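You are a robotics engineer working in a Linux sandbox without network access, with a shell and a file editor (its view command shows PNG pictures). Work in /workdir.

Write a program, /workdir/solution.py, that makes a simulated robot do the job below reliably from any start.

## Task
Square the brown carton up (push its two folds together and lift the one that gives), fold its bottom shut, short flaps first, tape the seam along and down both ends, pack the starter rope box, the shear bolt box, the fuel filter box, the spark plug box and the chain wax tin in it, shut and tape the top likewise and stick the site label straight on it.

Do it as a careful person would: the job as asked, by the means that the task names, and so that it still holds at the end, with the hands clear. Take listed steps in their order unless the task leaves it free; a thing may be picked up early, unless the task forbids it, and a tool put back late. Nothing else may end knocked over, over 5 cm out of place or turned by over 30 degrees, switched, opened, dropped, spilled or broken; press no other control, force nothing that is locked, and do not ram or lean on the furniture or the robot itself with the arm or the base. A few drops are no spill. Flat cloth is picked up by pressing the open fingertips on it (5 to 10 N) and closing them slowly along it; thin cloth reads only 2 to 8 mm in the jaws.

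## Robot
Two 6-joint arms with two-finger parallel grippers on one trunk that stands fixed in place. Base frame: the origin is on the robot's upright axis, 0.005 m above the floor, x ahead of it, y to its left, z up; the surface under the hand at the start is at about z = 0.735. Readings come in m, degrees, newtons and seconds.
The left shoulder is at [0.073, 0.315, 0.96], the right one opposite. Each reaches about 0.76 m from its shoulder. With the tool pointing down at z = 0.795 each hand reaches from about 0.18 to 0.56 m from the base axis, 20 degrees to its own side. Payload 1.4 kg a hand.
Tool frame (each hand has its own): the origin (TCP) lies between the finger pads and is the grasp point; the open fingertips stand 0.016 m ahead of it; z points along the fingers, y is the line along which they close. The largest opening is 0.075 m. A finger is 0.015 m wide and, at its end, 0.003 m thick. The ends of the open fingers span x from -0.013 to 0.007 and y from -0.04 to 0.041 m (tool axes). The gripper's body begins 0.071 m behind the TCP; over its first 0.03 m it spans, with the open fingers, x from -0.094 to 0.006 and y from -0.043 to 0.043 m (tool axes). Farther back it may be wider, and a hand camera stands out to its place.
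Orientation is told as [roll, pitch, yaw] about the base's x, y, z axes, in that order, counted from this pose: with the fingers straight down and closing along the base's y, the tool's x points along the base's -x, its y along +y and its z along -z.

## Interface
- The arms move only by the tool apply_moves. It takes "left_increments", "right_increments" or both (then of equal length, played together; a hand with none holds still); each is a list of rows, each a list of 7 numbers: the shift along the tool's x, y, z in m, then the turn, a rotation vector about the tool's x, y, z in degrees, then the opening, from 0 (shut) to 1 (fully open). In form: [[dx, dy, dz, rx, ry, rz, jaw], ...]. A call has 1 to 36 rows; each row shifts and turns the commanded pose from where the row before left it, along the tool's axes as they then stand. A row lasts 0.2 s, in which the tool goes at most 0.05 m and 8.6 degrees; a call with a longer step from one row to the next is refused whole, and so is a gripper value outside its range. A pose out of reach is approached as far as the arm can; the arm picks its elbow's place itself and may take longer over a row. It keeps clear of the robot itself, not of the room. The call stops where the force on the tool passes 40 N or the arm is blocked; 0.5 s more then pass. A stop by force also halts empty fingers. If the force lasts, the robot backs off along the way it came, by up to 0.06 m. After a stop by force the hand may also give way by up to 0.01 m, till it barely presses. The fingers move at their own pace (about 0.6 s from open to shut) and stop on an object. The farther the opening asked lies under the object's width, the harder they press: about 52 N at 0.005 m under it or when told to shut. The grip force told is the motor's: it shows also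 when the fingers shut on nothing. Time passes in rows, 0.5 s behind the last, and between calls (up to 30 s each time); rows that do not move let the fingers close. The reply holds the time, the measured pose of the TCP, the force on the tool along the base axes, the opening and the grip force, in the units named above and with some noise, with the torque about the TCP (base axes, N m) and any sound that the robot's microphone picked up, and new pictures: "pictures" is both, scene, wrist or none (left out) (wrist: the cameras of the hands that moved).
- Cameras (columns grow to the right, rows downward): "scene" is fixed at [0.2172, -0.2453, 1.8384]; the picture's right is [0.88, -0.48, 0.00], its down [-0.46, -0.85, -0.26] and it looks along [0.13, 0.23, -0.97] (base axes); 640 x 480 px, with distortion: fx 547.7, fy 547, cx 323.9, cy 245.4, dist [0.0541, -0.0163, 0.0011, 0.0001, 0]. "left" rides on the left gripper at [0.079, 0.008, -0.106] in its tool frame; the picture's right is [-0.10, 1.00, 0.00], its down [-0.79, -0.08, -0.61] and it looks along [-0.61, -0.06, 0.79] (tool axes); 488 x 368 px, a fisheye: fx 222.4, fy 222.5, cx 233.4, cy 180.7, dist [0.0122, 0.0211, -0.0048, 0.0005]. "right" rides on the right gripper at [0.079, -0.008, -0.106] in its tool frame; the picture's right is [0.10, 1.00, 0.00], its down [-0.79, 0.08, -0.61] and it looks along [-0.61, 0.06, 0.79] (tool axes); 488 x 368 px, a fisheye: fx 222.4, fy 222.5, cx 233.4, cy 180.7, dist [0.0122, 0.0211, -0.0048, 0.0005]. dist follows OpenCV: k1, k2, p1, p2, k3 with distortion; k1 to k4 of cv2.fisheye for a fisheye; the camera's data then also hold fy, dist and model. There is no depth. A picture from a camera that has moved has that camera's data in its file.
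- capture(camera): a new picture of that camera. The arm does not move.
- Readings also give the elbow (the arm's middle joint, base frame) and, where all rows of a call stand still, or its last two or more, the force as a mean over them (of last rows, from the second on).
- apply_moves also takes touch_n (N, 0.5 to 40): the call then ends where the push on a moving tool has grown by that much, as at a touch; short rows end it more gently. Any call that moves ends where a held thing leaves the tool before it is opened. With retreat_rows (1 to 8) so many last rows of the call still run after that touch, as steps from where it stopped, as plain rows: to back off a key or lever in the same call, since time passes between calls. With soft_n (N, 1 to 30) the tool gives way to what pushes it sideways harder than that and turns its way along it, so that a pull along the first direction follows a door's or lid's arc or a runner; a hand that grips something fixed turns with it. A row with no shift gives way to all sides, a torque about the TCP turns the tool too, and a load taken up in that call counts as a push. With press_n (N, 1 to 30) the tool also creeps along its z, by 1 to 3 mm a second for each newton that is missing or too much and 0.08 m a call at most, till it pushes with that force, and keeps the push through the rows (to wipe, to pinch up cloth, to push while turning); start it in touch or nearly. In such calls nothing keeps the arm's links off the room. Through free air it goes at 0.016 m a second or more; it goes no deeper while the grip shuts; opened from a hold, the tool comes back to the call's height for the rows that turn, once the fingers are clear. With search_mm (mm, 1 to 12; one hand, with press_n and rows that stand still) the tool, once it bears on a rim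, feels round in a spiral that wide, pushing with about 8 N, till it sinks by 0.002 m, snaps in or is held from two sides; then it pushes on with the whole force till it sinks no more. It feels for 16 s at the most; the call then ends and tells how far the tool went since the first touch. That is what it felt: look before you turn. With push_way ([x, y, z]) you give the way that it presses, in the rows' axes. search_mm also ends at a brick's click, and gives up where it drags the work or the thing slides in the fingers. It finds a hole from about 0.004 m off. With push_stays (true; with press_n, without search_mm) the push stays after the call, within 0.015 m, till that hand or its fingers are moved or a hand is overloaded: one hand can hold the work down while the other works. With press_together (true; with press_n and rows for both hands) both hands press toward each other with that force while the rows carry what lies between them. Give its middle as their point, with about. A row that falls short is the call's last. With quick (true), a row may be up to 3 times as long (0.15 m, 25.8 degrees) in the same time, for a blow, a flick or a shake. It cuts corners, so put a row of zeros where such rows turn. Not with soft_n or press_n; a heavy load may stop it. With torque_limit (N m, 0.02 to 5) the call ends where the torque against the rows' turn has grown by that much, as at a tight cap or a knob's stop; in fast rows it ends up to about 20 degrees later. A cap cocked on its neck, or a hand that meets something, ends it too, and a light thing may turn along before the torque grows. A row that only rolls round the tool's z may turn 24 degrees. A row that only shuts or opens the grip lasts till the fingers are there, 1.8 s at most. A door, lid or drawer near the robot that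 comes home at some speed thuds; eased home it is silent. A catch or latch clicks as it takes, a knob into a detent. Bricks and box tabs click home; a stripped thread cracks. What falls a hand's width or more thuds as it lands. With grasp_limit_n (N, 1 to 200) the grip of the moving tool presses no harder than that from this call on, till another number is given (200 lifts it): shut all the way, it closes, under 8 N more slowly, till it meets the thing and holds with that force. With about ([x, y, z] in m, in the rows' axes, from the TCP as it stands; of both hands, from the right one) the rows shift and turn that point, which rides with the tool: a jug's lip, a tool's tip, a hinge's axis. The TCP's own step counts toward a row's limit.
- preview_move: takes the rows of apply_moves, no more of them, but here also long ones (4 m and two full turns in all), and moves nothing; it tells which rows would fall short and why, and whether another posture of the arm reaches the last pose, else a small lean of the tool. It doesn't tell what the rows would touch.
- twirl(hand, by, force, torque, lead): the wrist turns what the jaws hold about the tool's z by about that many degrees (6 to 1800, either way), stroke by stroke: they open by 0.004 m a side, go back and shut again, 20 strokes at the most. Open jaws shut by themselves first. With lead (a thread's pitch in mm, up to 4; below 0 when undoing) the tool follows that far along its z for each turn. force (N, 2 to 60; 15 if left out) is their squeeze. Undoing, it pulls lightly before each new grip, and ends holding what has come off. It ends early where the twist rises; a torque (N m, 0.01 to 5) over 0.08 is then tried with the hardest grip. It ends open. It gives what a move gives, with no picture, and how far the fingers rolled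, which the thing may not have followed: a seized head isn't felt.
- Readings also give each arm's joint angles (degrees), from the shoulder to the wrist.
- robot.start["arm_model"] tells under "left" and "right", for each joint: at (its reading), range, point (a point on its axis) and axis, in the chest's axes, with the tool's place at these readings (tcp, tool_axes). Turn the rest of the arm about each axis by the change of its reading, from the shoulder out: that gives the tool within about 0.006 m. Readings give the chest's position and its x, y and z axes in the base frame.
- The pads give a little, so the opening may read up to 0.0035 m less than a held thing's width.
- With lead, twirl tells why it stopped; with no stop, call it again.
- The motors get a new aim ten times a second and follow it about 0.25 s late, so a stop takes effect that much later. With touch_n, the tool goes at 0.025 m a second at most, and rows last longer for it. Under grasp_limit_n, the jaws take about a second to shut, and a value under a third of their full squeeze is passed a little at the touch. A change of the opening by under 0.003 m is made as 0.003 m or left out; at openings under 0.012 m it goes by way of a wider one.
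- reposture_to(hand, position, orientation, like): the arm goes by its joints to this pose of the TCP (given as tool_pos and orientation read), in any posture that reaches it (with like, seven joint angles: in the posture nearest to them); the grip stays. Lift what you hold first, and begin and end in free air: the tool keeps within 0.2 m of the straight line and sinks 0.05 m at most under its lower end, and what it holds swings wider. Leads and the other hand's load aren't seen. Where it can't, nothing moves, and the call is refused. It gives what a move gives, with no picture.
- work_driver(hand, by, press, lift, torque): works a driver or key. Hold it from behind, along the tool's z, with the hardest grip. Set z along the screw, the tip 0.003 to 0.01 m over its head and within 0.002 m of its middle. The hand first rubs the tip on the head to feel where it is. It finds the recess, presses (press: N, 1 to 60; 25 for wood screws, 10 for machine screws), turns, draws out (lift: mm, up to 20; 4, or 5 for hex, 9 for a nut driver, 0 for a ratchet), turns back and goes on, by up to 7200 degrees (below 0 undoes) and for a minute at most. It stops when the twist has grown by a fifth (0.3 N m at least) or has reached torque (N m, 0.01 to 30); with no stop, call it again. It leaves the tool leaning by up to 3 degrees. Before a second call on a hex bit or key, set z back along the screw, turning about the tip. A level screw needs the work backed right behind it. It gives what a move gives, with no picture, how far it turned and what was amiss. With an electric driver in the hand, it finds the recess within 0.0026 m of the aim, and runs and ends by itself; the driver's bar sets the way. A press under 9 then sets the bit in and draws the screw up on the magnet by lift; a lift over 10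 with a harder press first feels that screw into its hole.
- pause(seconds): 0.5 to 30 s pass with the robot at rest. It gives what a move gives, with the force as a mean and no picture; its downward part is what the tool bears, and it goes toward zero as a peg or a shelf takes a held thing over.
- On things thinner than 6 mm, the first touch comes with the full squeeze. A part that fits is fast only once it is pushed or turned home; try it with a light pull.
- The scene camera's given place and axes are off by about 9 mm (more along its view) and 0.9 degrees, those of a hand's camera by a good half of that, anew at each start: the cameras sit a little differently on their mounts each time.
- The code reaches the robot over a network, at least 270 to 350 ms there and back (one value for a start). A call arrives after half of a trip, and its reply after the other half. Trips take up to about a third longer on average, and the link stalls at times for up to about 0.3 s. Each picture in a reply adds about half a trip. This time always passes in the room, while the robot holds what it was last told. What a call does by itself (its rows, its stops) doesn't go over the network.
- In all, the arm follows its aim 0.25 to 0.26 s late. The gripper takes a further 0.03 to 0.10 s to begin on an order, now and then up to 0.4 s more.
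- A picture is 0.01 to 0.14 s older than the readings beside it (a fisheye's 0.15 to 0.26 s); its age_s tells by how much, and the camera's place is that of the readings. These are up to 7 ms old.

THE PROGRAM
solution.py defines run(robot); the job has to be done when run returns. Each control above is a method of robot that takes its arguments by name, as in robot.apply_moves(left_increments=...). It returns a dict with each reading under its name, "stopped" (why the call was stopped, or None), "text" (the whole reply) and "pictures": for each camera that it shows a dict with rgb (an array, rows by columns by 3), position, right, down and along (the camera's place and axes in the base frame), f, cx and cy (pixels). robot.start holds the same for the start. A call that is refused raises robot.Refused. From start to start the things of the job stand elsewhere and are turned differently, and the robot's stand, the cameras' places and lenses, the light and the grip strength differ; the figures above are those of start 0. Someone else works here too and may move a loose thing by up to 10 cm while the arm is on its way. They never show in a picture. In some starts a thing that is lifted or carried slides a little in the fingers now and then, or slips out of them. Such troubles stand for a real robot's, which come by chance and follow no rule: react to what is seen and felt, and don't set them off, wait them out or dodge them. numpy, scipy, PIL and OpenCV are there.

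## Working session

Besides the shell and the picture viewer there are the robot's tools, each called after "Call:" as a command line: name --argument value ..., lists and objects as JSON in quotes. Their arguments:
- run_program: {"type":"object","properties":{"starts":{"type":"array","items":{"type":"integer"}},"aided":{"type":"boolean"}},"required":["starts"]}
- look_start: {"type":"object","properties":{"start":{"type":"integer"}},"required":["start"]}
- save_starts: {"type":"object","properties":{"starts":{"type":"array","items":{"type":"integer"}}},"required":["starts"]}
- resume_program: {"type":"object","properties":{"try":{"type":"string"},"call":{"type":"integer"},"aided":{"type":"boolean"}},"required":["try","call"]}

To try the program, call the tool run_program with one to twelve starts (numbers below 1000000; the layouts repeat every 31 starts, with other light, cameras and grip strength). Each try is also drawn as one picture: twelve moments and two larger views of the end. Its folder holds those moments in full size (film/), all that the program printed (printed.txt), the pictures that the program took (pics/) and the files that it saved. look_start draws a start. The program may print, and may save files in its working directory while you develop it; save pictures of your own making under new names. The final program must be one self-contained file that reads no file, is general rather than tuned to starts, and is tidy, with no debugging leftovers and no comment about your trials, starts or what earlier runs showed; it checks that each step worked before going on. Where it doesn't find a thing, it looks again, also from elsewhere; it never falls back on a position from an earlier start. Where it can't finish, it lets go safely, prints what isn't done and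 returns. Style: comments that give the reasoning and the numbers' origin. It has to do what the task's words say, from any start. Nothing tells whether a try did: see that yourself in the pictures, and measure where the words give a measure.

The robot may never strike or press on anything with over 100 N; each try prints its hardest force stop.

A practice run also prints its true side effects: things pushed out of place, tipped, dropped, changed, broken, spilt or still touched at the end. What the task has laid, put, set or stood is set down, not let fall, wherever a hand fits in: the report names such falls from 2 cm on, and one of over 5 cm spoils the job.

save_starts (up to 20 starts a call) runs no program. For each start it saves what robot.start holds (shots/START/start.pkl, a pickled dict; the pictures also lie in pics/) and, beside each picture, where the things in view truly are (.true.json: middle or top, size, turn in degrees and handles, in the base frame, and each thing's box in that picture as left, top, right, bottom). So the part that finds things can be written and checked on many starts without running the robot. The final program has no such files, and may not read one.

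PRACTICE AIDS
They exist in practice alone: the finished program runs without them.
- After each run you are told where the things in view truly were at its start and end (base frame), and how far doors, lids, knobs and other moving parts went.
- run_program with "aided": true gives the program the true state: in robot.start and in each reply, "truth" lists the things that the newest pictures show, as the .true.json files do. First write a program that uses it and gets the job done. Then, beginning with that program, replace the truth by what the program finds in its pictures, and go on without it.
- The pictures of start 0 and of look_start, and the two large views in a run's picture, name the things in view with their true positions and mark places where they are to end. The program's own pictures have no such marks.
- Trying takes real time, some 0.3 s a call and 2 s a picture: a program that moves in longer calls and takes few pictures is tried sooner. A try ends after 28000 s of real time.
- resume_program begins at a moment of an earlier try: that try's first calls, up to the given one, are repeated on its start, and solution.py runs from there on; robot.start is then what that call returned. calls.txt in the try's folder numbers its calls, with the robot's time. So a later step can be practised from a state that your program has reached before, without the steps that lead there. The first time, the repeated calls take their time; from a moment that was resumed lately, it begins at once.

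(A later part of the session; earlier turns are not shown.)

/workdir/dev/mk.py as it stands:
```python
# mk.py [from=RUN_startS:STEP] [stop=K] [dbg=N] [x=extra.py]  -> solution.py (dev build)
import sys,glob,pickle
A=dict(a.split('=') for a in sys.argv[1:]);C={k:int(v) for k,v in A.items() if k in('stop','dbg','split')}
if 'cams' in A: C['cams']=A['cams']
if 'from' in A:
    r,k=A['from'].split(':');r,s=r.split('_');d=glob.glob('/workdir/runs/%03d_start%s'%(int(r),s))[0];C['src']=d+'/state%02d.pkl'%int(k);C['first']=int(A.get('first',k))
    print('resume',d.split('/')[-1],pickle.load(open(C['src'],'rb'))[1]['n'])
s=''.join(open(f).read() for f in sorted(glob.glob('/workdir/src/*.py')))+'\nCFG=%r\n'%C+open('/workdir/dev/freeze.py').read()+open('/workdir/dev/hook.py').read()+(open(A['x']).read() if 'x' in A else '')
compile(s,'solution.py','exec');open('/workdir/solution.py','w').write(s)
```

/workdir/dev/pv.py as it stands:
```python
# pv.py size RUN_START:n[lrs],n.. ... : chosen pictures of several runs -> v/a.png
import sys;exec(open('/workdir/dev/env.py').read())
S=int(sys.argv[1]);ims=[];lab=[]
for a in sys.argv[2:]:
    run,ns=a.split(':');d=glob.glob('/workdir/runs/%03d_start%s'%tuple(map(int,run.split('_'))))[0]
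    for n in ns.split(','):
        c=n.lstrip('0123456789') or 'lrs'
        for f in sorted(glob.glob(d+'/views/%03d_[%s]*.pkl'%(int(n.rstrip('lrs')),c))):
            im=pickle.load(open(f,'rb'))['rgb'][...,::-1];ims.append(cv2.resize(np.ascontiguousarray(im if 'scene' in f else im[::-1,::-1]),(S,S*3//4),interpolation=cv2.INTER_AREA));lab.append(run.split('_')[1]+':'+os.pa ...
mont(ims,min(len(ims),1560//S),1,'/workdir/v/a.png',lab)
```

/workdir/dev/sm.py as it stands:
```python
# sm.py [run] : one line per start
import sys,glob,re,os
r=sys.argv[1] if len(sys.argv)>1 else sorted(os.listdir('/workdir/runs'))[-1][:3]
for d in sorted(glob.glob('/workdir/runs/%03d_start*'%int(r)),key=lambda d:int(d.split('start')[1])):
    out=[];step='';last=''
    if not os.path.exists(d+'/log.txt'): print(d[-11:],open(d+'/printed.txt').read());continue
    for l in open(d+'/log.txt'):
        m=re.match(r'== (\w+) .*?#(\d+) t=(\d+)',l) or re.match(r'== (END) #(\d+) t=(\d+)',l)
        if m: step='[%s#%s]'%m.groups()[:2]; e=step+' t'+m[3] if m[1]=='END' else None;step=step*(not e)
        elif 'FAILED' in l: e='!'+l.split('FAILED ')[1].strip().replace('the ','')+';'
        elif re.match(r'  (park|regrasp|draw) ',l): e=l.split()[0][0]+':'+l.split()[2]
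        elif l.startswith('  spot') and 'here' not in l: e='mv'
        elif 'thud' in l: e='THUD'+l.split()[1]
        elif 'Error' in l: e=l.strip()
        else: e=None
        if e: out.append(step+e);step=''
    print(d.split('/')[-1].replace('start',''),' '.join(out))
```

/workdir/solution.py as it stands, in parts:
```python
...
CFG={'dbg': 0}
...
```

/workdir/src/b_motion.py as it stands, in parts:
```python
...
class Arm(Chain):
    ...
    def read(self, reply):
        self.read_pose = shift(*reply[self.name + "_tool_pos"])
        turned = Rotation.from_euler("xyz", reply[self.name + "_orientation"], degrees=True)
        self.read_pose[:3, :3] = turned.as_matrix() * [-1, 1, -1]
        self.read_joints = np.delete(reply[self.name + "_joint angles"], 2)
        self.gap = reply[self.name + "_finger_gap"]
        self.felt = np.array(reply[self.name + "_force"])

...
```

Call:
run_program --starts '[1,2,3,5,6,8,9,10]' --aided true

```text
start 1: the program ran to its end; ended at 639 s after 185 calls; force stops 0; side effects: none; picture: runs/117_start1/film.png
truly, at the start (base frame, m): starter rope box middle [0.394, 0.244, 0.747], turned -130.0 degrees; brown carton inside top [0.464, 0.071, 0.814], turned -92.0 degrees; shear bolt box middle [0.343, 0.379, 0.75], turned 73.0 degrees; fuel filter box middle [0.689, 0.197, 0.754], turned -79.0 degrees; spark plug box middle [0.552, 0.461, 0.748], turned 71.0 degrees; chain wax tin middle [0.535, -0.483, 0.753], turned -80.0 degrees; site label middle [0.581, 0.305, 0.811], turned -88.0 degrees; brown carton left bottom flap middle [0.424, 0.107, 0.744], turned to 0.0 degrees (shut 90.0, open 0.0); brown carton back bottom flap middle [0.416, -0.077, 0.746], turned to 0.0 degrees (shut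 90.0, open 0.0); brown carton right bottom flap middle [0.418, -0.113, 0.74], turned to -0.0 degrees (shut 90.0, open 0.0); label feeder middle [0.607, 0.306, 0.773], turned -88.0 degrees; brown carton front bottom flap middle [0.42, 0.072, 0.737], turned to 0.0 degrees (shut 90.0, open 0.0); brown carton left wall middle [0.509, 0.105, 0.744], turned to 2.0 degrees (shut 90.0, open 0.0); brown carton back wall middle [0.504, -0.08, 0.746], turned to 178.0 degrees (shut 90.0, open 0.0); brown carton right wall middle [0.503, -0.115, 0.74], turned to 2.0 degrees (shut 90.0, open 0.0); brown carton left top flap middle [0.594, 0.103, 0.744], turned to 0.0 degrees (shut 90.0, open 0.0)
truly, at the end (base frame, m): brown carton middle [0.343, 0.043, 0.788], turned 96.0 degrees; shear bolt box middle [0.46, 0.048, 0.782], turned -85.0 degrees; fuel filter box middle [0.641, 0.185, 0.754], turned -77.0 degrees; spark plug box middle [0.552, 0.461, 0.748], turned 71.0 degrees; chain wax tin middle [0.535, -0.483, 0.753], turned -80.0 degrees; site label middle [0.581, 0.305, 0.811], turned -88.0 degrees; brown carton left top flap middle [0.431, -0.06, 0.873], turned to 1.2 degrees (shut 90.0, open 0.0); brown carton left wall middle [0.431, -0.061, 0.788], turned to 90.9 degrees (shut 90.0, open 0.0); brown carton back top flap middle [0.495, 0.057, 0.877], turned to 1.5 degrees (shut 90.0, open 0.0); brown carton front top flap middle [0.343, 0.043, 0.877], turned to -0.1 degrees (shut 90.0, open 0.0); brown carton right top flap middle [0.408, 0.161, 0.873], turned to 1.0 degrees (shut 90.0, open 0.0); label feeder middle [0.607, 0.306, 0.773], turned -88.0 degrees; brown carton back wall middle [0.496, 0.057, 0.788], turned to 89.1 degrees (shut 90.0, open 0.0); brown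 carton front bottom flap middle [0.381, 0.047, 0.737], turned to 90.4 degrees (shut 90.0, open 0.0); brown carton back bottom flap middle [0.458, 0.053, 0.737], turned to 90.4 degrees (shut 90.0, open 0.0); brown carton right wall middle [0.408, 0.161, 0.788], turned to 90.9 degrees (shut 90.0, open 0.0)
truly, parts that move: brown carton left bottom flap turns from 90 (shut) to 0 (open) degrees: 0 at the start, 0 to 161.2 on the way, 90.1 at the end; brown carton back bottom flap turns from 90 (shut) to 0 (open) degrees: 0 at the start, -4.6 to 90.6 on the way, 90.4 at the end; brown carton right bottom flap turns from 90 (shut) to 0 (open) degrees: -0 at the start, -0 to 159.3 on the way, 91.1 at the end; brown carton front bottom flap turns from 90 (shut) to 0 (open) degrees: 0 at the start, -1.5 to 90.6 on the way, 90.4 at the end; brown carton left wall turns from 90 (shut) to 0 (open) degrees: 2 at the start, 2 to 135 on the way, 90.9 at the end; brown carton back wall turns from 90 (shut) to 0 (open) degrees: 178 at the start, 45 to 178 on the way, 89.1 at the end; brown carton right wall turns from 90 (shut) to 0 (open) degrees: 2 at the start, 2 to 135 on the way, 90.9 at the end; brown carton left top flap turns from 90 (shut) to 0 (open) degrees: 0 at the start, 0 to 1.2 on the way, 1.2 at the end
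Once more, since there is no room to handle the fuel filter box.
Once more, since there is no room to handle the fuel filter box.
Once more, since there is no room to handle the fuel filter box.
FAIL there is no room to handle the fuel filter box

start 2: the program ran to its end; ended at 513 s after 149 calls; force stops 0; side effects: sp gun is still touched; picture: runs/117_start2/film.png
truly, at the start (base frame, m): brown carton middle [0.492, 0.213, 0.738], turned -80.0 degrees; starter rope box middle [0.385, 0.595, 0.748], turned 160.0 degrees; brown carton inside top [0.448, 0.205, 0.815], turned -80.0 degrees; shear bolt box middle [0.306, 0.441, 0.751], turned -8.0 degrees; fuel filter box middle [0.44, 0.369, 0.755], turned -143.0 degrees; spark plug box middle [0.3, 0.588, 0.749], turned -82.0 degrees; chain wax tin middle [0.453, -0.314, 0.754], turned 81.0 degrees; site label middle [0.558, 0.443, 0.812], turned -80.0 degrees; brown carton back bottom flap middle [0.431, 0.05, 0.747], turned to 0.0 degrees (shut 90.0, open 0.0); brown carton front bottom flap middle [0.405, 0.197, 0.738], turned to 0.0 degrees (shut 90.0, open 0.0); brown carton left bottom flap middle [0.403, 0.232, 0.745], turned to 0.0 degrees (shut 90.0, open 0.0); brown carton back wall middle [0.519, 0.065, 0.747], turned to 178.0 degrees (shut 90.0, open 0.0); brown carton left wall middle [0.486, 0.247, 0.745], turned to 2.0 degrees (shut 90.0, open 0.0); brown carton back top flap middle [0.606, 0.081, 0.747], turned to 0.0 degrees (shut 90.0, open 0.0); red tape gun middle [0.581, -0.146, 0.765], turned 16.0 degrees; brown carton front top flap middle [0.58, 0.228, 0.738], turned to 0.0 degrees (shut 90.0, open 0.0)
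truly, at the end (base frame, m): brown carton middle [0.537, -0.018, 0.863], turned -171.0 degrees; starter rope box middle [0.385, 0.595, 0.748], turned 160.0 degrees; brown carton inside top [0.549, -0.094, 0.907], turned -171.0 degrees; shear bolt box middle [0.306, 0.441, 0.751], turned -8.0 degrees; fuel filter box middle [0.275, 0.703, 0.755], turned -153.0 degrees; spark plug box middle [0.3, 0.588, 0.749], turned -82.0 degrees; chain wax tin middle [0.453, -0.314, 0.754], turned 81.0 degrees; site label middle [0.558, 0.443, 0.812], turned -80.0 degrees; red tape gun middle [0.594, -0.109, 1.12], turned -4.0 degrees; brown carton right bottom flap middle [0.479, -0.103, 0.905], turned to 96.5 degrees (shut 90.0, open 0.0); brown carton front bottom flap middle [0.543, -0.056, 0.913], turned to 90.5 degrees (shut 90.0, open 0.0); brown carton back bottom flap middle [0.561, -0.131, 0.913], turned to 90.4 degrees (shut 90.0, open 0.0); brown carton right wall middle [0.442, -0.111, 0.863], turned to 92.2 degrees (shut 90.0, open 0.0); brown carton left bottom flap middle [0.625, -0.083, 0.907], turned to 94.4 degrees (shut 90.0, open 0.0); brown carton back wall middle [0.567, -0.169, 0.863], turned to 87.8 degrees (shut 90.0, open 0.0); brown carton right top flap middle [0.442, -0.111, 0.778], turned to -0.1 degrees (shut 90.0, open 0.0)
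truly, parts that move: brown carton back bottom flap turns from 90 (shut) to 0 (open) degrees: 0 at the start, -7.2 to 90.5 on the way, 90.4 at the end; brown carton front bottom flap turns from 90 (shut) to 0 (open) degrees: 0 at the start, -1.5 to 90.5 on the way, 90.5 at the end; brown carton left bottom flap turns from 90 (shut) to 0 (open) degrees: 0 at the start, 0 to 158.1 on the way, 94.4 at the end; brown carton back wall turns from 90 (shut) to 0 (open) degrees: 178 at the start, 45 to 178 on the way, 87.8 at the end; brown carton left wall turns from 90 (shut) to 0 (open) degrees: 2 at the start, 2 to 135 on the way, 92.2 at the end; brown carton back top flap turns from 90 (shut) to 0 (open) degrees: 0 at the start, 0 to 1.1 on the way, 0.8 at the end; brown carton front top flap turns from 90 (shut) to 0 (open) degrees: 0 at the start, -0.8 to 3.5 on the way, 0.9 at the end; brown carton left top flap turns from 90 (shut) to 0 (open) degrees: 0 at the start, 0 to 0 on the way, 0 at the end
Once more, since the tape gun is held up.
Once more, since the carton is not where the hands expect it.
Once more, since the tape gun is held up.
FAIL the carton is not where the hands expect it

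start 3: the program ran to its end; ended at 1158 s after 320 calls; force stops 0; side effects: none; picture: runs/117_start3/film.png
truly, at the start (base frame, m): brown carton middle [0.422, -0.038, 0.743], turned -60.0 degrees; starter rope box middle [0.396, 0.312, 0.753], turned 151.0 degrees; brown carton inside top [0.383, -0.06, 0.82], turned -60.0 degrees; shear bolt box middle [0.568, 0.333, 0.756], turned -64.0 degrees; fuel filter box middle [0.428, 0.145, 0.76], turned -136.0 degrees; spark plug box middle [0.316, 0.21, 0.754], turned 13.0 degrees; chain wax tin middle [0.5, -0.513, 0.759], turned 35.0 degrees; site label middle [0.542, 0.187, 0.817], turned -74.0 degrees; brown carton left bottom flap middle [0.331, -0.05, 0.75], turned to 0.0 degrees (shut 90.0, open 0.0); brown carton front bottom flap middle [0.345, -0.083, 0.743], turned to 0.0 degrees (shut 90.0, open 0.0); brown carton back bottom flap middle [0.42, -0.212, 0.752], turned to 0.0 degrees (shut 90.0, open 0.0); brown carton left wall middle [0.404, -0.008, 0.75], turned to 2.0 degrees (shut 90.0, open 0.0); brown carton right bottom flap middle [0.441, -0.241, 0.746], turned to -0.0 degrees (shut 90.0, open 0.0); brown carton back wall middle [0.497, -0.168, 0.752], turned to 178.0 degrees (shut 90.0, open 0.0); brown carton left top flap middle [0.478, 0.035, 0.75], turned to 0.0 degrees (shut 90.0, open 0.0); brown carton front top flap middle [0.499, 0.006, 0.743], turned to 0.0 degrees (shut 90.0, open 0.0)
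truly, at the end (base frame, m): brown carton middle [0.394, 0.004, 0.794], turned 21.0 degrees; site label middle [0.451, -0.025, 0.846], turned -64.0 degrees; red tape gun middle [0.537, -0.343, 0.77], turned 17.0 degrees
truly, parts that move: brown carton left bottom flap turns from 90 (shut) to 0 (open) degrees: 0 at the start, 0 to 164.7 on the way, 89.7 at the end; brown carton front bottom flap turns from 90 (shut) to 0 (open) degrees: 0 at the start, -1.5 to 90.9 on the way, 90 at the end; brown carton back bottom flap turns from 90 (shut) to 0 (open) degrees: 0 at the start, -7.7 to 90.8 on the way, 90 at the end; brown carton left wall turns from 90 (shut) to 0 (open) degrees: 2 at the start, 2 to 135 on the way, 90.7 at the end; brown carton right bottom flap turns from 90 (shut) to 0 (open) degrees: -0 at the start, -0.6 to 160.7 on the way, 89.7 at the end; brown carton back wall turns from 90 (shut) to 0 (open) degrees: 178 at the start, 45 to 178 on the way, 89.3 at the end; brown carton left top flap turns from 90 (shut) to 0 (open) degrees: 0 at the start, -1.4 to 160.4 on the way, 95.6 at the end; brown carton front top flap turns from 90 (shut) to 0 (open) degrees: 0 at the start, -1.5 to 90.7 on the way, 90.6 at the end
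Once more, since the tape has not run from end to end in one piece.

start 5: the program ran to its end; ended at 1236 s after 355 calls; force stops 0; side effects: none; picture: runs/117_start5/film.png
truly, at the start (base frame, m): brown carton middle [0.436, 0.207, 0.736], turned -62.0 degrees; starter rope box middle [0.511, 0.591, 0.746], turned -161.0 degrees; brown carton inside top [0.397, 0.187, 0.812], turned -62.0 degrees; shear bolt box middle [0.299, 0.491, 0.749], turned 176.0 degrees; fuel filter box middle [0.42, 0.428, 0.753], turned -29.0 degrees; spark plug box middle [0.319, 0.376, 0.747], turned -142.0 degrees; chain wax tin middle [0.66, -0.261, 0.751], turned 1.0 degrees; site label middle [0.542, 0.478, 0.809], turned -94.0 degrees; brown carton back bottom flap middle [0.427, 0.033, 0.745], turned to 0.0 degrees (shut 90.0, open 0.0); brown carton front bottom flap middle [0.358, 0.166, 0.736], turned to 0.0 degrees (shut 90.0, open 0.0); brown carton left bottom flap middle [0.345, 0.199, 0.742], turned to 0.0 degrees (shut 90.0, open 0.0); brown carton back wall middle [0.506, 0.075, 0.745], turned to 178.0 degrees (shut 90.0, open 0.0); brown carton left wall middle [0.42, 0.238, 0.742], turned to 2.0 degrees (shut 90.0, open 0.0); brown carton left top flap middle [0.495, 0.278, 0.742], turned to 0.0 degrees (shut 90.0, open 0.0); label feeder middle [0.568, 0.476, 0.771], turned -94.0 degrees; red tape gun middle [0.545, -0.124, 0.763], turned 11.0 degrees
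truly, at the end (base frame, m): brown carton middle [0.467, -0.051, 0.786], turned -159.0 degrees; brown carton inside top [0.44, 0.02, 0.742], turned -159.0 degrees; site label middle [0.465, 0.064, 0.839], turned -70.0 degrees; brown carton front top flap middle [0.454, -0.016, 0.837], turned to 90.5 degrees (shut 90.0, open 0.0); brown carton back top flap middle [0.428, 0.057, 0.836], turned to 90.6 degrees (shut 90.0, open 0.0); brown carton right top flap middle [0.372, -0.006, 0.829], turned to 95.8 degrees (shut 90.0, open 0.0); brown carton back wall middle [0.415, 0.093, 0.786], turned to 89.1 degrees (shut 90.0, open 0.0); brown carton left wall middle [0.545, 0.061, 0.786], turned to 90.9 degrees (shut 90.0, open 0.0); brown carton right wall middle [0.336, -0.019, 0.786], turned to 90.9 degrees (shut 90.0, open 0.0); red tape gun middle [0.55, -0.123, 0.763], turned 11.0 degrees; label feeder middle [0.567, 0.476, 0.771], turned -94.0 degrees
truly, parts that move: brown carton back bottom flap turns from 90 (shut) to 0 (open) degrees: 0 at the start, -5.8 to 90.8 on the way, 90 at the end; brown carton front bottom flap turns from 90 (shut) to 0 (open) degrees: 0 at the start, -1.5 to 90.7 on the way, 90 at the end; brown carton left bottom flap turns from 90 (shut) to 0 (open) degrees: 0 at the start, 0 to 160.2 on the way, 89.7 at the end; brown carton back wall turns from 90 (shut) to 0 (open) degrees: 178 at the start, 45 to 178 on the way, 89.1 at the end; brown carton left wall turns from 90 (shut) to 0 (open) degrees: 2 at the start, 2 to 135 on the way, 90.9 at the end; brown carton left top flap turns from 90 (shut) to 0 (open) degrees: 0 at the start, -7.6 to 159.4 on the way, 95.2 at the end; brown carton front top flap turns from 90 (shut) to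 0 (open) degrees: 0 at the start, -0.5 to 90.6 on the way, 90.5 at the end; brown carton back top flap turns from 90 (shut) to 0 (open) degrees: 0 at the start, -0.5 to 90.7 on the way, 90.6 at the end
Once more, since the grasp missed the spark plug box.
Once more, since the spark plug box is not where the hands expect it.
While tipping the carton, a move ended early (stopped in row 13 (left hand): the held thing left the tool; the commanded pose is now the measured one).
Once more, since a move ended early (out of reach).
Once more, since the left arm finds no free way.
Once more, since the left arm finds no free way.
FAIL the label is not where the hands expect it

start 6: the program ran to its end; ended at 501 s after 136 calls; force stops 0; side effects: sp gun is still touched; picture: runs/117_start6/film.png
truly, at the start (base frame, m): brown carton middle [0.339, -0.128, 0.748], turned -89.0 degrees; starter rope box middle [0.447, 0.28, 0.758], turned 78.0 degrees; brown carton inside top [0.294, -0.128, 0.825], turned -89.0 degrees; shear bolt box middle [0.419, 0.166, 0.761], turned -9.0 degrees; fuel filter box middle [0.389, 0.079, 0.765], turned -55.0 degrees; spark plug box middle [0.301, 0.1, 0.759], turned -90.0 degrees; chain wax tin middle [0.166, -0.647, 0.764], turned -74.0 degrees; site label middle [0.542, -0.002, 0.821], turned -105.0 degrees; brown carton back wall middle [0.341, -0.277, 0.757], turned to 178.0 degrees (shut 90.0, open 0.0); brown carton back top flap middle [0.429, -0.276, 0.757], turned to 0.0 degrees (shut 90.0, open 0.0); brown carton back bottom flap middle [0.252, -0.278, 0.757], turned to 0.0 degrees (shut 90.0, open 0.0); brown carton front top flap middle [0.428, -0.127, 0.748], turned to 0.0 degrees (shut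 90.0, open 0.0); brown carton left wall middle [0.339, -0.092, 0.754], turned to 2.0 degrees (shut 90.0, open 0.0); brown carton front bottom flap middle [0.25, -0.129, 0.748], turned to 0.0 degrees (shut 90.0, open 0.0); brown carton left top flap middle [0.423, -0.092, 0.754], turned to 0.0 degrees (shut 90.0, open 0.0); brown carton left bottom flap middle [0.254, -0.093, 0.754], turned to 0.0 degrees (shut 90.0, open 0.0)
truly, at the end (base frame, m): brown carton middle [0.448, -0.107, 0.873], turned 163.0 degrees; starter rope box middle [0.447, 0.28, 0.758], turned 78.0 degrees; brown carton inside top [0.426, -0.18, 0.917], turned 163.0 degrees; shear bolt box middle [0.419, 0.166, 0.761], turned -9.0 degrees; fuel filter box middle [0.387, 0.367, 0.765], turned 47.0 degrees; spark plug box middle [0.301, 0.1, 0.759], turned -90.0 degrees; chain wax tin middle [0.166, -0.647, 0.764], turned -74.0 degrees; site label middle [0.542, -0.002, 0.821], turned -105.0 degrees; red tape gun middle [0.586, -0.197, 1.116], turned -31.0 degrees; brown carton front bottom flap middle [0.437, -0.143, 0.923], turned to 90.5 degrees (shut 90.0, open 0.0); brown carton right bottom flap middle [0.358, -0.158, 0.915], turned to 96.3 degrees (shut 90.0, open 0.0); brown carton back bottom flap middle [0.421, -0.219, 0.923], turned to 90.5 degrees (shut 90.0, open 0.0); brown carton left bottom flap middle [0.499, -0.204, 0.915], turned to 96.7 degrees (shut 90.0, open 0.0); brown carton right wall middle [0.322, -0.149, 0.873], turned to 92.4 degrees (shut 90.0, open 0.0); brown carton back wall middle [0.41, -0.255, 0.873], turned to 87.6 degrees (shut 90.0, open 0.0); brown carton left wall middle [0.536, -0.213, 0.873], turned to 92.4 degrees (shut 90.0, open 0.0)
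truly, parts that move: brown carton back wall turns from 90 (shut) to 0 (open) degrees: 178 at the start, 45 to 178 on the way, 87.6 at the end; brown carton back top flap turns from 90 (shut) to 0 (open) degrees: 0 at the start, 0 to 1.1 on the way, 1.1 at the end; brown carton back bottom flap turns from 90 (shut) to 0 (open) degrees: 0 at the start, -7.7 to 90.5 on the way, 90.5 at the end; brown carton front top flap turns from 90 (shut) to 0 (open) degrees: 0 at the start, 0 to 1.8 on the way, 1.4 at the end; brown carton left wall turns from 90 (shut) to 0 (open) degrees: 2 at the start, 2 to 135 on the way, 92.4 at the end; brown carton front bottom flap turns from 90 (shut) to 0 (open) degrees: 0 at the start, -1.5 to 90.5 on the way, 90.5 at the end; brown carton left top flap turns from 90 (shut) to 0 (open) degrees: 0 at the start, 0 to 0.9 on the way, 0.9 at the end; brown carton left bottom flap turns from 90 (shut) to 0 (open) degrees: 0 at the start, 0 to 162 on the way, 96.7 at the end
Once more, since the tape gun is held up.
Once more, since the carton is not where the hands expect it.
Once more, since the tape gun is held up.
FAIL the carton is not where the hands expect it

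start 8: the program ran to its end; ended at 1114 s after 312 calls; force stops 0; side effects: none; picture: runs/117_start8/film.png
truly, at the start (base frame, m): brown carton middle [0.477, -0.003, 0.734], turned -114.0 degrees; starter rope box middle [0.444, 0.215, 0.744], turned 88.0 degrees; brown carton inside top [0.436, 0.014, 0.811], turned -114.0 degrees; shear bolt box middle [0.32, 0.206, 0.747], turned 39.0 degrees; fuel filter box middle [0.397, 0.314, 0.751], turned -21.0 degrees; spark plug box middle [0.322, 0.073, 0.745], turned -94.0 degrees; chain wax tin middle [0.414, -0.569, 0.75], turned -140.0 degrees; site label middle [0.584, 0.201, 0.807], turned -77.0 degrees; brown carton back bottom flap middle [0.335, -0.105, 0.743], turned to 0.0 degrees (shut 90.0, open 0.0); brown carton back wall middle [0.417, -0.141, 0.743], turned to 178.0 degrees (shut 90.0, open 0.0); brown carton left bottom flap middle [0.413, 0.063, 0.74], turned to 0.0 degrees (shut 90.0, open 0.0); brown carton front bottom flap middle [0.395, 0.032, 0.734], turned to 0.0 degrees (shut 90.0, open 0.0); brown carton back top flap middle [0.498, -0.176, 0.743], turned to 0.0 degrees (shut 90.0, open 0.0); brown carton left wall middle [0.491, 0.029, 0.74], turned to 2.0 degrees (shut 90.0, open 0.0); red tape gun middle [0.392, -0.367, 0.761], turned -5.0 degrees; label feeder middle [0.609, 0.207, 0.77], turned -77.0 degrees
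truly, at the end (base frame, m): brown carton middle [0.393, 0.002, 0.785], turned 21.0 degrees; site label middle [0.445, -0.028, 0.837], turned -71.0 degrees; red tape gun middle [0.409, -0.368, 0.761], turned -5.0 degrees
truly, parts that move: brown carton back bottom flap turns from 90 (shut) to 0 (open) degrees: 0 at the start, -6.2 to 90.6 on the way, 90 at the end; brown carton back wall turns from 90 (shut) to 0 (open) degrees: 178 at the start, 45 to 178 on the way, 88.5 at the end; brown carton left bottom flap turns from 90 (shut) to 0 (open) degrees: 0 at the start, 0 to 163.2 on the way, 89.7 at the end; brown carton front bottom flap turns from 90 (shut) to 0 (open) degrees: 0 at the start, -1.5 to 90.5 on the way, 90 at the end; brown carton back top flap turns from 90 (shut) to 0 (open) degrees: 0 at the start, -1.3 to 90.5 on the way, 90.4 at the end; brown carton left wall turns from 90 (shut) to 0 (open) degrees: 2 at the start, 2 to 135 on the way, 91.5 at the end; brown carton right wall turns from 90 (shut) to 0 (open) degrees: 2 at the start, 2 to 135 on the way, 91.5 at the end; brown carton right bottom flap turns from 90 (shut) to 0 (open) degrees: -0 at the start, -0 to 159.5 on the way, 89.7 at the end
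The spark plug box was last held over the carton, and is not to be seen outside it.

start 9: the program ran to its end; ended at 633 s after 180 calls; force stops 1, the hardest at 40 N; side effects: none; picture: runs/117_start9/film.png
truly, at the start (base frame, m): brown carton middle [0.425, -0.078, 0.75], turned -67.0 degrees; starter rope box middle [0.667, 0.333, 0.761], turned -86.0 degrees; brown carton inside top [0.384, -0.096, 0.827], turned -67.0 degrees; shear bolt box middle [0.435, 0.279, 0.764], turned -81.0 degrees; fuel filter box middle [0.534, 0.159, 0.768], turned 98.0 degrees; spark plug box middle [0.409, 0.148, 0.762], turned -103.0 degrees; chain wax tin middle [0.571, -0.555, 0.766], turned 37.0 degrees; site label middle [0.642, 0.148, 0.824], turned -95.0 degrees; red tape gun middle [0.486, -0.388, 0.778], turned -13.0 degrees; brown carton back bottom flap middle [0.403, -0.251, 0.759], turned to 0.0 degrees (shut 90.0, open 0.0); brown carton back wall middle [0.484, -0.216, 0.759], turned to 178.0 degrees (shut 90.0, open 0.0)
truly, at the end (base frame, m): brown carton middle [0.308, -0.066, 0.801], turned 83.0 degrees; starter rope box middle [0.679, 0.334, 0.761], turned -84.0 degrees; brown carton inside top [0.384, -0.076, 0.756], turned 83.0 degrees; shear bolt box middle [0.435, 0.279, 0.764], turned -81.0 degrees; fuel filter box middle [0.534, 0.159, 0.768], turned 98.0 degrees; spark plug box middle [0.409, 0.148, 0.762], turned -103.0 degrees; site label middle [0.642, 0.148, 0.824], turned -95.0 degrees; brown carton back top flap middle [0.461, -0.089, 0.89], turned to -1.0 degrees (shut 90.0, open 0.0); brown carton left top flap middle [0.371, -0.188, 0.886], turned to 1.2 degrees (shut 90.0, open 0.0); brown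 carton front top flap middle [0.309, -0.066, 0.89], turned to 1.0 degrees (shut 90.0, open 0.0); brown carton right top flap middle [0.398, 0.033, 0.886], turned to 0.4 degrees (shut 90.0, open 0.0); brown carton back wall middle [0.46, -0.089, 0.801], turned to 88.7 degrees (shut 90.0, open 0.0); label feeder middle [0.668, 0.146, 0.786], turned -95.0 degrees; brown carton left wall middle [0.371, -0.189, 0.801], turned to 91.3 degrees (shut 90.0, open 0.0); brown carton right wall middle [0.398, 0.033, 0.801], turned to 91.3 degrees (shut 90.0, open 0.0); brown carton back bottom flap middle [0.422, -0.084, 0.751], turned to 90.5 degrees (shut 90.0, open 0.0)
truly, parts that move: brown carton back bottom flap turns from 90 (shut) to 0 (open) degrees: 0 at the start, -5.1 to 90.6 on the way, 90.5 at the end; brown carton back wall turns from 90 (shut) to 0 (open) degrees: 178 at the start, 45 to 178 on the way, 88.7 at the end; brown carton back top flap turns from 90 (shut) to 0 (open) degrees: 0 at the start, -1 to 0.9 on the way, -1 at the end; brown carton front bottom flap turns from 90 (shut) to 0 (open) degrees: 0 at the start, -1.5 to 90.6 on the way, 90.6 at the end; brown carton left bottom flap turns from 90 (shut) to 0 (open) degrees: 0 at the start, 0 to 161.8 on the way, 95.7 at the end; brown carton left wall turns from 90 (shut) to 0 (open) degrees: 2 at the start, 2 to 135 on the way, 91.3 at the end; brown carton front top flap turns from 90 (shut) to 0 (open) degrees: 0 at the start, 0 to 3.1 on the way, 1 at the end; brown carton right bottom flap turns from 90 (shut) to 0 (open) degrees: -0 at the start, -0.2 to 161.8 on the way, 95.4 at the end
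Once more, since a move ended early (stopped in row 1 (right hand): the force on the tool passed its limit at 40 N (the readings are from after the stop); the commanded pose is now the measured one).
Once more, since there is no room to take the starter rope box.
Once more, since the grasp missed the starter rope box.
Once more, since the starter rope box is not where the hands expect it.
FAIL the grasp missed the starter rope box

start 10: the program ran to its end; ended at 1081 s after 313 calls; force stops 0; side effects: none; picture: runs/117_start10/film.png
truly, at the start (base frame, m): brown carton middle [0.426, 0.021, 0.749], turned -101.0 degrees; starter rope box middle [0.487, 0.37, 0.759], turned -33.0 degrees; brown carton inside top [0.382, 0.029, 0.825], turned -101.0 degrees; shear bolt box middle [0.371, 0.429, 0.762], turned -177.0 degrees; fuel filter box middle [0.416, 0.199, 0.766], turned 159.0 degrees; spark plug box middle [0.403, 0.295, 0.76], turned 174.0 degrees; chain wax tin middle [0.207, -0.452, 0.764], turned 79.0 degrees; site label middle [0.569, 0.213, 0.822], turned -101.0 degrees; brown carton back bottom flap middle [0.311, -0.11, 0.758], turned to 0.0 degrees (shut 90.0, open 0.0); brown carton back wall middle [0.398, -0.127, 0.758], turned to 178.0 degrees (shut 90.0, open 0.0); brown carton front bottom flap middle [0.339, 0.037, 0.749], turned to 0.0 degrees (shut 90.0, open 0.0); brown carton left bottom flap middle [0.349, 0.071, 0.755], turned to 0.0 degrees (shut 90.0, open 0.0); brown carton left wall middle [0.432, 0.055, 0.755], turned to 2.0 degrees (shut 90.0, open 0.0); brown carton back top flap middle [0.486, -0.143, 0.758], turned to 0.0 degrees (shut 90.0, open 0.0); label feeder middle [0.594, 0.208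, 0.784], turned -101.0 degrees; brown carton front top flap middle [0.513, 0.004, 0.749], turned to 0.0 degrees (shut 90.0, open 0.0)
truly, at the end (base frame, m): brown carton middle [0.421, 0.051, 0.799], turned 20.0 degrees; site label middle [0.474, 0.022, 0.852], turned -69.0 degrees; red tape gun middle [0.399, -0.348, 0.776], turned -3.0 degrees
truly, parts that move: brown carton back bottom flap turns from 90 (shut) to 0 (open) degrees: 0 at the start, -7.9 to 90.5 on the way, 90 at the end; brown carton back wall turns from 90 (shut) to 0 (open) degrees: 178 at the start, 45 to 178 on the way, 87.7 at the end; brown carton front bottom flap turns from 90 (shut) to 0 (open) degrees: 0 at the start, -1.5 to 90.5 on the way, 90 at the end; brown carton left bottom flap turns from 90 (shut) to 0 (open) degrees: 0 at the start, 0 to 161.9 on the way, 89.7 at the end; brown carton left wall turns from 90 (shut) to 0 (open) degrees: 2 at the start, 2 to 135 on the way, 92.3 at the end; brown carton back top flap turns from 90 (shut) to 0 (open) degrees: 0 at the start, -0.2 to 90.5 on the way, 90.3 at the end; brown carton front top flap turns from 90 (shut) to 0 (open) degrees: 0 at the start, -0.2 to 90.5 on the way, 90.4 at the end; brown carton left top flap turns from 90 (shut) to 0 (open) degrees: 0 at the start, -1.4 to 160.5 on the way, 95.6 at the end
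Once more, since a move ended early (stopped in row 5 (left hand): the held thing left the tool; the commanded pose is now the measured one).
```

```bash
cd /workdir && python3 dev/sm.py; cat /tmp/dall.txt
```

```text
117_1 [1#18]p:rope [4#72]mv [8#134]mv [10#165]mv d:filter r:filter !#176 there is no room to handle fuel filter box; r:filter !#178 there is no room to handle fuel filter box; r:filter !#180 there is no room to handle fuel filter box; r:filter !#182 there is no room to handle fuel filter box;
117_2 [1#18]p:filter [4#71]mv p:gun [5#101]!#120 tape gun is held up; !#125 carton is not where hands expect it; !#141 tape gun is held up; !#146 carton is not where hands expect it;
117_3 [1#18]p:gun [4#67]mv [5#88]!#111 tape has not run from end to end in one piece; [8#149]mv p:filter [14#248]mv [END#320] t1158
117_5 [1#18]p:plug !#23 grasp missed spark plug box; !#27 spark plug box is not where hands expect it; p:gun [4#87]mv [7#135]THUD#147 !#148 a move ended early (stopped in row 13 (left hand): held thing left tool; commanded pose is now measured one); [8#152]mv r:rope [10#192]mv r:filter [12#232]r:wax [14#275]mv [17#323]!#338 a move ended early (out of reach); !#340 a move ended early (out of reach); !#341 left arm finds no free way; !#343 left arm finds no free way; !#352 label is not where hands expect it;
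117_6 [1#18]p:filter [4#73]mv [5#94]!#112 tape gun is held up; !#117 carton is not where hands expect it; !#128 tape gun is held up; !#133 carton is not where hands expect it;
117_8 [1#18]p:gun [4#75]mv [8#137]mv p:plug [11#189]!#207 a move ended early (out of reach); [14#240]mv [END#312] t1114
117_9 [1#18]p:gun !#37 a move ended early (stopped in row 1 (right hand): force on tool passed its limit at 40 N (readings are from after stop); commanded pose is now measured one); [4#81]mv [8#143]mv r:rope !#152 there is no room to take starter rope box; d:rope r:rope !#165 grasp missed starter rope box; r:rope !#169 starter rope box is not where hands expect it; r:rope !#177 grasp missed starter rope box;
117_10 [1#18]p:filter p:gun [4#81]mv [8#143]mv [11#186]!#192 a move ended early (stopped in row 5 (left hand): held thing left tool; commanded pose is now measured one); [14#241]mv [END#313] t1081
0: p:rope p:gun  3 calls 212 secs 821 15:37s 17:20s  
1: p:rope d:filter r:filter r:plug  1 calls 221 secs 853  
2: p:filter p:gun   calls 217 secs 830 4:58s  
3: p:gun p:filter   calls 220 secs 852 1:28s 2:78s 4:24s 7:20s 8:28s  
4: p:gun  2 calls 206 secs 809 1:33s 2:60s 4:25s  
5: p:plug p:gun r:rope r:filter r:wax  4 calls 236 secs 874  
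6: p:filter p:plug   calls 210 secs 823 2:50s  
7: p:filter r:rope   calls 212 secs 814  
8: p:gun p:plug   calls 211 secs 813  
9: p:gun p:plug d:rope r:rope r:filter r:wax   calls 236 secs 876 2:74s  
10: p:filter p:gun r:gun   calls 219 secs 822 1:23s  
11: p:filter p:plug r:wax   calls 217 secs 817  
12: p:filter   calls 205 secs 803  
13: p:plug p:rope p:plug r:bolt r:filter   calls 134 secs 458 2:48s  FAIL 10 pack the fuel filter box there is no room to handle the fuel filter box needed:44 <- choose:49 <- take_for:182 <- pack:49 <- <lambda>:49
14: p:plug p:gun p:gun r:filter  1 calls 246 secs 910  
15: p:filter p:plug   calls 212 secs 819 1:22s  
16: p:filter p:gun r:rope   calls 226 secs 846  
17: p:filter p:gun r:wax   calls 225 secs 855 2:20s  
18: p:gun r:bolt p:filter r:filter   calls 126 secs 443  FAIL 10 pack the fuel filter box there is no room to handle the fuel filter box needed:44 <- choose:49 <- take_for:182 <- pack:49 <- <lambda>:49
19: p:filter p:gun   calls 210 secs 812  
20: p:filter   calls 206 secs 806  
21: p:plug r:bolt   calls 212 secs 815  
22: p:filter p:gun   calls 213 secs 819 1:21s  
23: p:plug p:gun   calls 215 secs 828  
24: p:filter r:rope p:plug r:wax  1 calls 237 secs 873  
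25: p:gun r:filter   calls 212 secs 810  
26: p:plug p:gun r:wax   calls 220 secs 845 1:20s 2:20s  
27: p:gun p:plug   calls 222 secs 838 2:43s  
28: p:filter p:gun   calls 221 secs 874  
29: p:filter r:filter   calls 112 secs 417 2:69s  FAIL 10 pack the fuel filter box there is no room to handle the fuel filter box needed:44 <- choose:49 <- take_for:182 <- pack:49 <- <lambda>:49
30: p:filter   calls 205 secs 825  
```

```bash
cd /workdir && cat > dev/sl.sh <<'EOF'
# sl.sh RUN_START STEP [width] : the log of one step
d=/workdir/runs/$(echo $1 | sed 's/_/_start/'); awk -v k="$2" '/^== /{p=($2==k)} p' $d/log.txt | sed 's/the commanded pose is now the measured one//; s/ \+/ /g' | cut -c1-${3:-170}
EOF
sh dev/sl.sh 117_2 5 | head -40; sh dev/sl.sh 117_6 5 | head -18;  sh dev/sl.sh 117_3 5 | head -18
```

```text
== 5 tape the bottom #101 t=361 cpu=43
 fit #103 tape gun [ 0.688 -0.202] [9] m0.80 550 d[-2 0 0] 
 take tape gun |r e[-1 0 -1] 0d F[-2 0 1] g21
 fit #109 carton [ 0.484 -0.092] [-174 88 53 96 54 101] m0.77 830 d[ 1 1 -1] bbf=52 fbf=52 lbf=94 lw=88 rbf=96 brown=[0.481, -0.015] -174
 gauge #110 tape gun [ 1.105 -1.802 1.659] 0.8054 250.8 [1.325 1.784 0.772]
 shut (15, 48, 11) |l e[ 0 -5 2] 1d F[ 0 0 18] g35 bbf=90 fbf=90 lbf=94 rbf=96 brown=[0.475, -0.017] -176
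 start 1 False |r e[ 2 1 -1] 0d F[11 0 -2] g21
 far_wall 1 False |r e[-2 -1 -6] 1d F[ 2 0 -3] g21
 onto_top 1 False |r e[ 1 -1 -2] 0d F[-3 0 0] g21
 first_part 1 False |r e[ 2 -2 11] 1d F[-4 1 -7] g21
 along 4 False |r e[ 2 -1 3] 1d F[ 1 -1 6] g21
 round_edge 1 False |r e[-7 2 -8] 2d F[-5 1 -5] g21
 near_wall 1 False |r e[17 -2 17] 4d F[-4 -1 -2] g21
 FAILED #120 the tape gun is held up
 fit #125 carton [ 0.519 -0.091] [-171 90 90 90 90 90] m0.88 661 d[36 1 3] bbf=90 fbf=90 lbf=94 rbf=96 brown=[0.505, -0.016] -171
 FAILED #125 the carton is not where the hands expect it
 fit #130 carton [ 0.52 -0.09] [-170 90 90 90 90 90] m0.76 516 d[1 0 1] bbf=90 fbf=90 lbf=94 lw=92 rbf=96 brown=[0.505, -0.016] -171
 gauge #131 tape gun [ 0.124 -0.093 0.457] 0.7818 245.6 [1.51 2.071 0.97 ]
 shut (18, 48, 14) |l e[-11 1 0] 2d F[-4 2 21] g35 bbf=90 fbf=90 lbf=94 rbf=96 brown=[0.509, -0.021] -171
 start 1 False |r e[ 7 3 -1] 1d F[10 2 -2] g21
 far_wall 2 False |r e[-2 -1 -8] 1d F[ 3 0 -2] g21
 onto_top 1 False |r e[12 -8 -5] 2d F[3 0 1] g21
 first_part 2 False |r e[15 -2 7] 4d F[ 0 0 -4] g21
 along 5 False |r e[ 9 -1 8] 3d F[2 1 6] g21
 round_edge 2 False |r e[26 8 34] 9d F[-2 0 -4] g21
 FAILED #141 the tape gun is held up
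 fit #146 carton [ 0.552 -0.092] [-171 90 90 90 90 90] m0.56 603 d[32 -2 -1] bbf=90 fbf=90 lbf=94 rbf=96 brown=[0.537, -0.018] -171
 FAILED #146 the carton is not where the hands expect it
reach_for:1401 <- tape_seam:2273 <- persist:1459 <- run:2637
 > fail #149 t=512 |l e[-1 0 1] 0d F[-2 4 -3] g74 |r e[ 0 0 -4] 1d F[ 2 0 -4] g21 bbf=90 fbf=90 lbf=94 rbf=96 brown=[0.537, -0.018] -171
== 5 tape the bottom #94 t=381 cpu=94
 fit #96 tape gun [ 0.3 -0.523] [-6] m0.83 626 d[3 1 1] 
 take tape gun |r e[-2 1 0] 0d F[0 0 1] g21
 fit #101 carton [ 0.438 -0.171] [174 88 54 90 56 98] m0.94 926 d[-1 0 0] bbf=52 fbf=52 lbf=96 lw=87 rbf=96 brown=[0.457, -0.096] 173
 gauge #102 tape gun [ 0.535 -3.912 1.332] 0.6929 243.7 [1.217 1.293 0.559]
 shut (12, 43, 8) |l e[-1 -3 1] 1d F[ 0 -1 18] g34 bbf=90 fbf=90 lbf=96 rbf=96 brown=[0.452, -0.097] 169
 start 1 False |r e[1 0 0] 0d F[ 3 -1 -5] g21
 far_wall 1 False |r e[-1 1 -2] 1d F[ 2 0 -3] g21
 onto_top 1 False |r e[-4 1 0] 1d F[ 2 -2 4] g21
 first_part 1 False |r e[ 5 -1 9] 2d F[-2 1 -6] g21
 along 5 False |r e[ 3 -2 1] 1d F[ 2 -1 6] g21
 round_edge 1 False |r e[-7 -1 -5] 2d F[-4 3 -5] g21
 near_wall 1 False |r e[21 -7 22] 6d F[-4 -1 -2] g21
 FAILED #112 the tape gun is held up
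 fit #117 carton [ 0.475 -0.181] [174 90 90 90 90 90] m0.71 829 d[37 -9 0] bbf=90 fbf=90 lbf=96 rbf=96 brown=[0.484, -0.105] 174
 FAILED #117 the carton is not where the hands expect it
 fit #122 carton [ 0.477 -0.181] [174 91 90 90 90 90] m0.67 691 d[3 0 0] bbf=90 fbf=90 lbf=96 lw=92 rbf=96 brown=[0.484, -0.105] 174
 gauge #123 tape gun [6.459 7.336 7.026] 0.5292 308.6 [1.253 1.69 0.809]
== 5 tape the bottom #88 t=349 cpu=85
 fit #90 tape gun [ 0.655 -0.426] [-12] m0.79 562 d[-2 0 0] 
 take tape gun |r e[-1 0 -3] 0d F[0 1 2] g21
 fit #96 carton [ 0.419 -0.096] [-174 87 53 89 53 92] m0.86 928 d[1 1 0] bbf=52 fbf=52 lbf=98 lw=87 rbf=96 brown=[0.419, -0.019] -175
 gauge #97 tape gun [ 2.889 -3.615 1.552] 0.7203 272.1 [1.632 2.577 1.014]
 shut (12, 43, 8) |l e[-2 -5 2] 1d F[ 1 0 19] g37 bbf=90 fbf=90 lbf=98 rbf=97 brown=[0.414, -0.022] -176
 start 0 False |r e[ 1 0 -4] 0d F[ 9 0 -2] g21
 far_wall 1 False |r e[-1 0 -5] 1d F[ 8 0 -1] g21
 onto_top 1 False |r e[5 4 2] 1d F[0 1 2] g21
 first_part 1 False |r e[2 0 5] 2d F[ 0 0 -5] g21
 along 5 False |r e[ 3 -2 -1] 1d F[ 3 -2 6] g21
 round_edge 1 False |r e[-7 0 -7] 2d F[-5 2 -4] g21
 near_wall 2 False |r e[3 2 7] 1d F[-4 -3 -2] g21
 cut 0 True |r e[-3 0 -2] 1d F[ 0 0 -6] g21
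 fit #111 carton [ 0.418 -0.101] [-175 90 90 90 90 90] m0.73 662 d[-1 -6 -1] bbf=90 fbf=90 lbf=98 lw=90 rbf=100 brown=[0.416, -0.025] -175
 FAILED #111 the tape has not run from end to end in one piece
 fit #116 carton [ 0.421 -0.1 ] [-174 91 90 90 90 90] m0.80 600 d[3 1 1] bbf=90 fbf=90 lbf=98 lw=90 rbf=100 brown=[0.416, -0.025] -175
 gauge #117 tape gun [-0.777 -0.643 0.543] 0.7938 253.5 [1.755 2.431 1.024]
```

```bash
cd /workdir && cat dev/x_tip.py; cat > dev/x_roll.py <<'EOF'
exec(open('/workdir/dev/x_tip.py').read())
_L=LOG
def LOG(*a):
    _L(*a)
    if len(a)>1 and isinstance(a[1],str) and a[0]=='  ' and a[1]=='along': CFG['split']=1;CFG['dbg']=1
EOF
python3 dev/mk.py from=117_6:5 stop=6 dbg=0 x=dev/x_roll.py
```

```text
def persist(step,b,*a): return step(b,*a)
resume 117_start6 94
```

Call:
resume_program --try "117_start6" --call 94 --aided true

```text
start 6: the program ran to its end; ended at 419 s after 13 calls; force stops 0; side effects: sp carton back bottom is still touched; sp carton front bottom is still touched; sp gun is still touched; picture: runs/118_start6/film.png
truly, at the start (base frame, m): brown carton middle [0.339, -0.128, 0.748], turned -89.0 degrees; starter rope box middle [0.447, 0.28, 0.758], turned 78.0 degrees; brown carton inside top [0.294, -0.128, 0.825], turned -89.0 degrees; shear bolt box middle [0.419, 0.166, 0.761], turned -9.0 degrees; fuel filter box middle [0.389, 0.079, 0.765], turned -55.0 degrees; spark plug box middle [0.301, 0.1, 0.759], turned -90.0 degrees; chain wax tin middle [0.166, -0.647, 0.764], turned -74.0 degrees; site label middle [0.542, -0.002, 0.821], turned -105.0 degrees; brown carton back wall middle [0.341, -0.277, 0.757], turned to 178.0 degrees (shut 90.0, open 0.0); brown carton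 back top flap middle [0.429, -0.276, 0.757], turned to 0.0 degrees (shut 90.0, open 0.0); brown carton back bottom flap middle [0.252, -0.278, 0.757], turned to 0.0 degrees (shut 90.0, open 0.0); brown carton front top flap middle [0.428, -0.127, 0.748], turned to 0.0 degrees (shut 90.0, open 0.0); brown carton left wall middle [0.339, -0.092, 0.754], turned to 2.0 degrees (shut 90.0, open 0.0); brown carton front bottom flap middle [0.25, -0.129, 0.748], turned to 0.0 degrees (shut 90.0, open 0.0); brown carton left top flap middle [0.423, -0.092, 0.754], turned to 0.0 degrees (shut 90.0, open 0.0); brown carton left bottom flap middle [0.254, -0.093, 0.754], turned to 0.0 degrees (shut 90.0, open 0.0)
truly, at the end (base frame, m): brown carton middle [0.435, -0.097, 0.873], turned 168.0 degrees; starter rope box middle [0.447, 0.28, 0.758], turned 78.0 degrees; brown carton inside top [0.419, -0.172, 0.917], turned 168.0 degrees; shear bolt box middle [0.419, 0.166, 0.761], turned -9.0 degrees; fuel filter box middle [0.387, 0.367, 0.765], turned 47.0 degrees; spark plug box middle [0.301, 0.1, 0.759], turned -90.0 degrees; chain wax tin middle [0.166, -0.647, 0.764], turned -74.0 degrees; site label middle [0.542, -0.002, 0.821], turned -105.0 degrees; brown carton right bottom flap middle [0.35, -0.156, 0.915], turned to 96.1 degrees (shut 90.0, open 0.0); brown carton front bottom flap middle [0.427, -0.134, 0.923], turned to 90.5 degrees (shut 90.0, open 0.0); brown carton back bottom flap middle [0.418, -0.211, 0.923], turned to 90.5 degrees (shut 90.0, open 0.0); red tape gun middle [0.537, -0.19, 1.064], turned -18.0 degrees; brown carton right wall middle [0.313, -0.15, 0.873], turned to 92.4 degrees (shut 90.0, open 0.0); brown carton back wall middle [0.41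, -0.248, 0.873], turned to 87.6 degrees (shut 90.0, open 0.0); brown carton left bottom flap middle [0.495, -0.189, 0.915], turned to 96.8 degrees (shut 90.0, open 0.0); brown carton left wall middle [0.532, -0.195, 0.873], turned to 92.4 degrees (shut 90.0, open 0.0)
truly, parts that move: brown carton back wall turns from 90 (shut) to 0 (open) degrees: 178 at the start, 45 to 178 on the way, 87.6 at the end; brown carton back top flap turns from 90 (shut) to 0 (open) degrees: 0 at the start, 0 to 5.4 on the way, 0.7 at the end; brown carton back bottom flap turns from 90 (shut) to 0 (open) degrees: 0 at the start, -7.7 to 90.5 on the way, 90.5 at the end; brown carton front top flap turns from 90 (shut) to 0 (open) degrees: 0 at the start, 0 to 1.7 on the way, 1.7 at the end; brown carton left wall turns from 90 (shut) to 0 (open) degrees: 2 at the start, 2 to 135 on the way, 92.4 at the end; brown carton front bottom flap turns from 90 (shut) to 0 (open) degrees: 0 at the start, -1.5 to 90.5 on the way, 90.5 at the end; brown carton left top flap turns from 90 (shut) to 0 (open) degrees: 0 at the start, 0 to 0.9 on the way, 0.9 at the end; brown carton left bottom flap turns from 90 (shut) to 0 (open) degrees: 0 at the start, 0 to 162 on the way, 96.8 at the end
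FAIL the tape gun is held up
```

```bash
cd /workdir && sh dev/sl.sh 118_6 5 | sed 's/[a-z]bf=[0-9]* //g'
```

```text
== 5 tape the bottom #94 t=0 cpu=1
 fit #96 tape gun [ 0.299 -0.523] [-6] m0.84 643 d[2 1 1] 
 take tape gun |r e[-2 2 0] 1d F[1 0 2] g21
 fit #101 carton [ 0.437 -0.171] [173 88 54 89 55 99] m0.90 1088 d[-1 0 0] lw=87 brown=[0.457, -0.096] 173
 gauge #102 tape gun [ 0.595 -3.419 1.391] 0.7416 253.6 [1.36 1.55 0.704]
 shut (12, 43, 8) |l e[ 0 -2 1] 1d F[ 0 -2 18] g34 brown=[0.449, -0.098] 170
 start 1 False |r e[0 0 0] 0d F[ 5 0 -3] g21
 far_wall 1 False |r e[-2 1 -3] 1d F[ 5 -1 -2] g21
 onto_top 1 False |r e[ 4 -14 -17] 3d F[ 0 1 -4] g21
 FAILED #106 the tape gun is held up
roll:2290 <- tape_seam:2299 <- persist:1 <- run:2637
 > fail #107 t=418 |l e[ 0 -3 1] 1d F[-1 1 18] g34 |r e[ 3 -16 -21] 4d F[ 2 0 -3] g21 lw=92 brown=[0.435, -0.097] 168
```

```bash
cd /workdir && python3 dev/pv.py 488 118_6:102r,107r,107l; ls runs/118_start6/film; cat runs/118_start6/calls.txt | tail -8 | cut -c1-200
```

```text
00_0s.png
01_19s.png
02_36s.png
03_78s.png
04_96s.png
05_120s.png
06_184s.png
07_222s.png
08_268s.png
09_323s.png
10_380s.png
11_419s.png
100 400.1 s apply_moves
101 401.1 s apply_moves
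102 402.6 s apply_moves
103 406.6 s apply_moves
104 411.3 s apply_moves
105 414.7 s apply_moves
106 417.0 s apply_moves
107 418.1 s apply_moves
```

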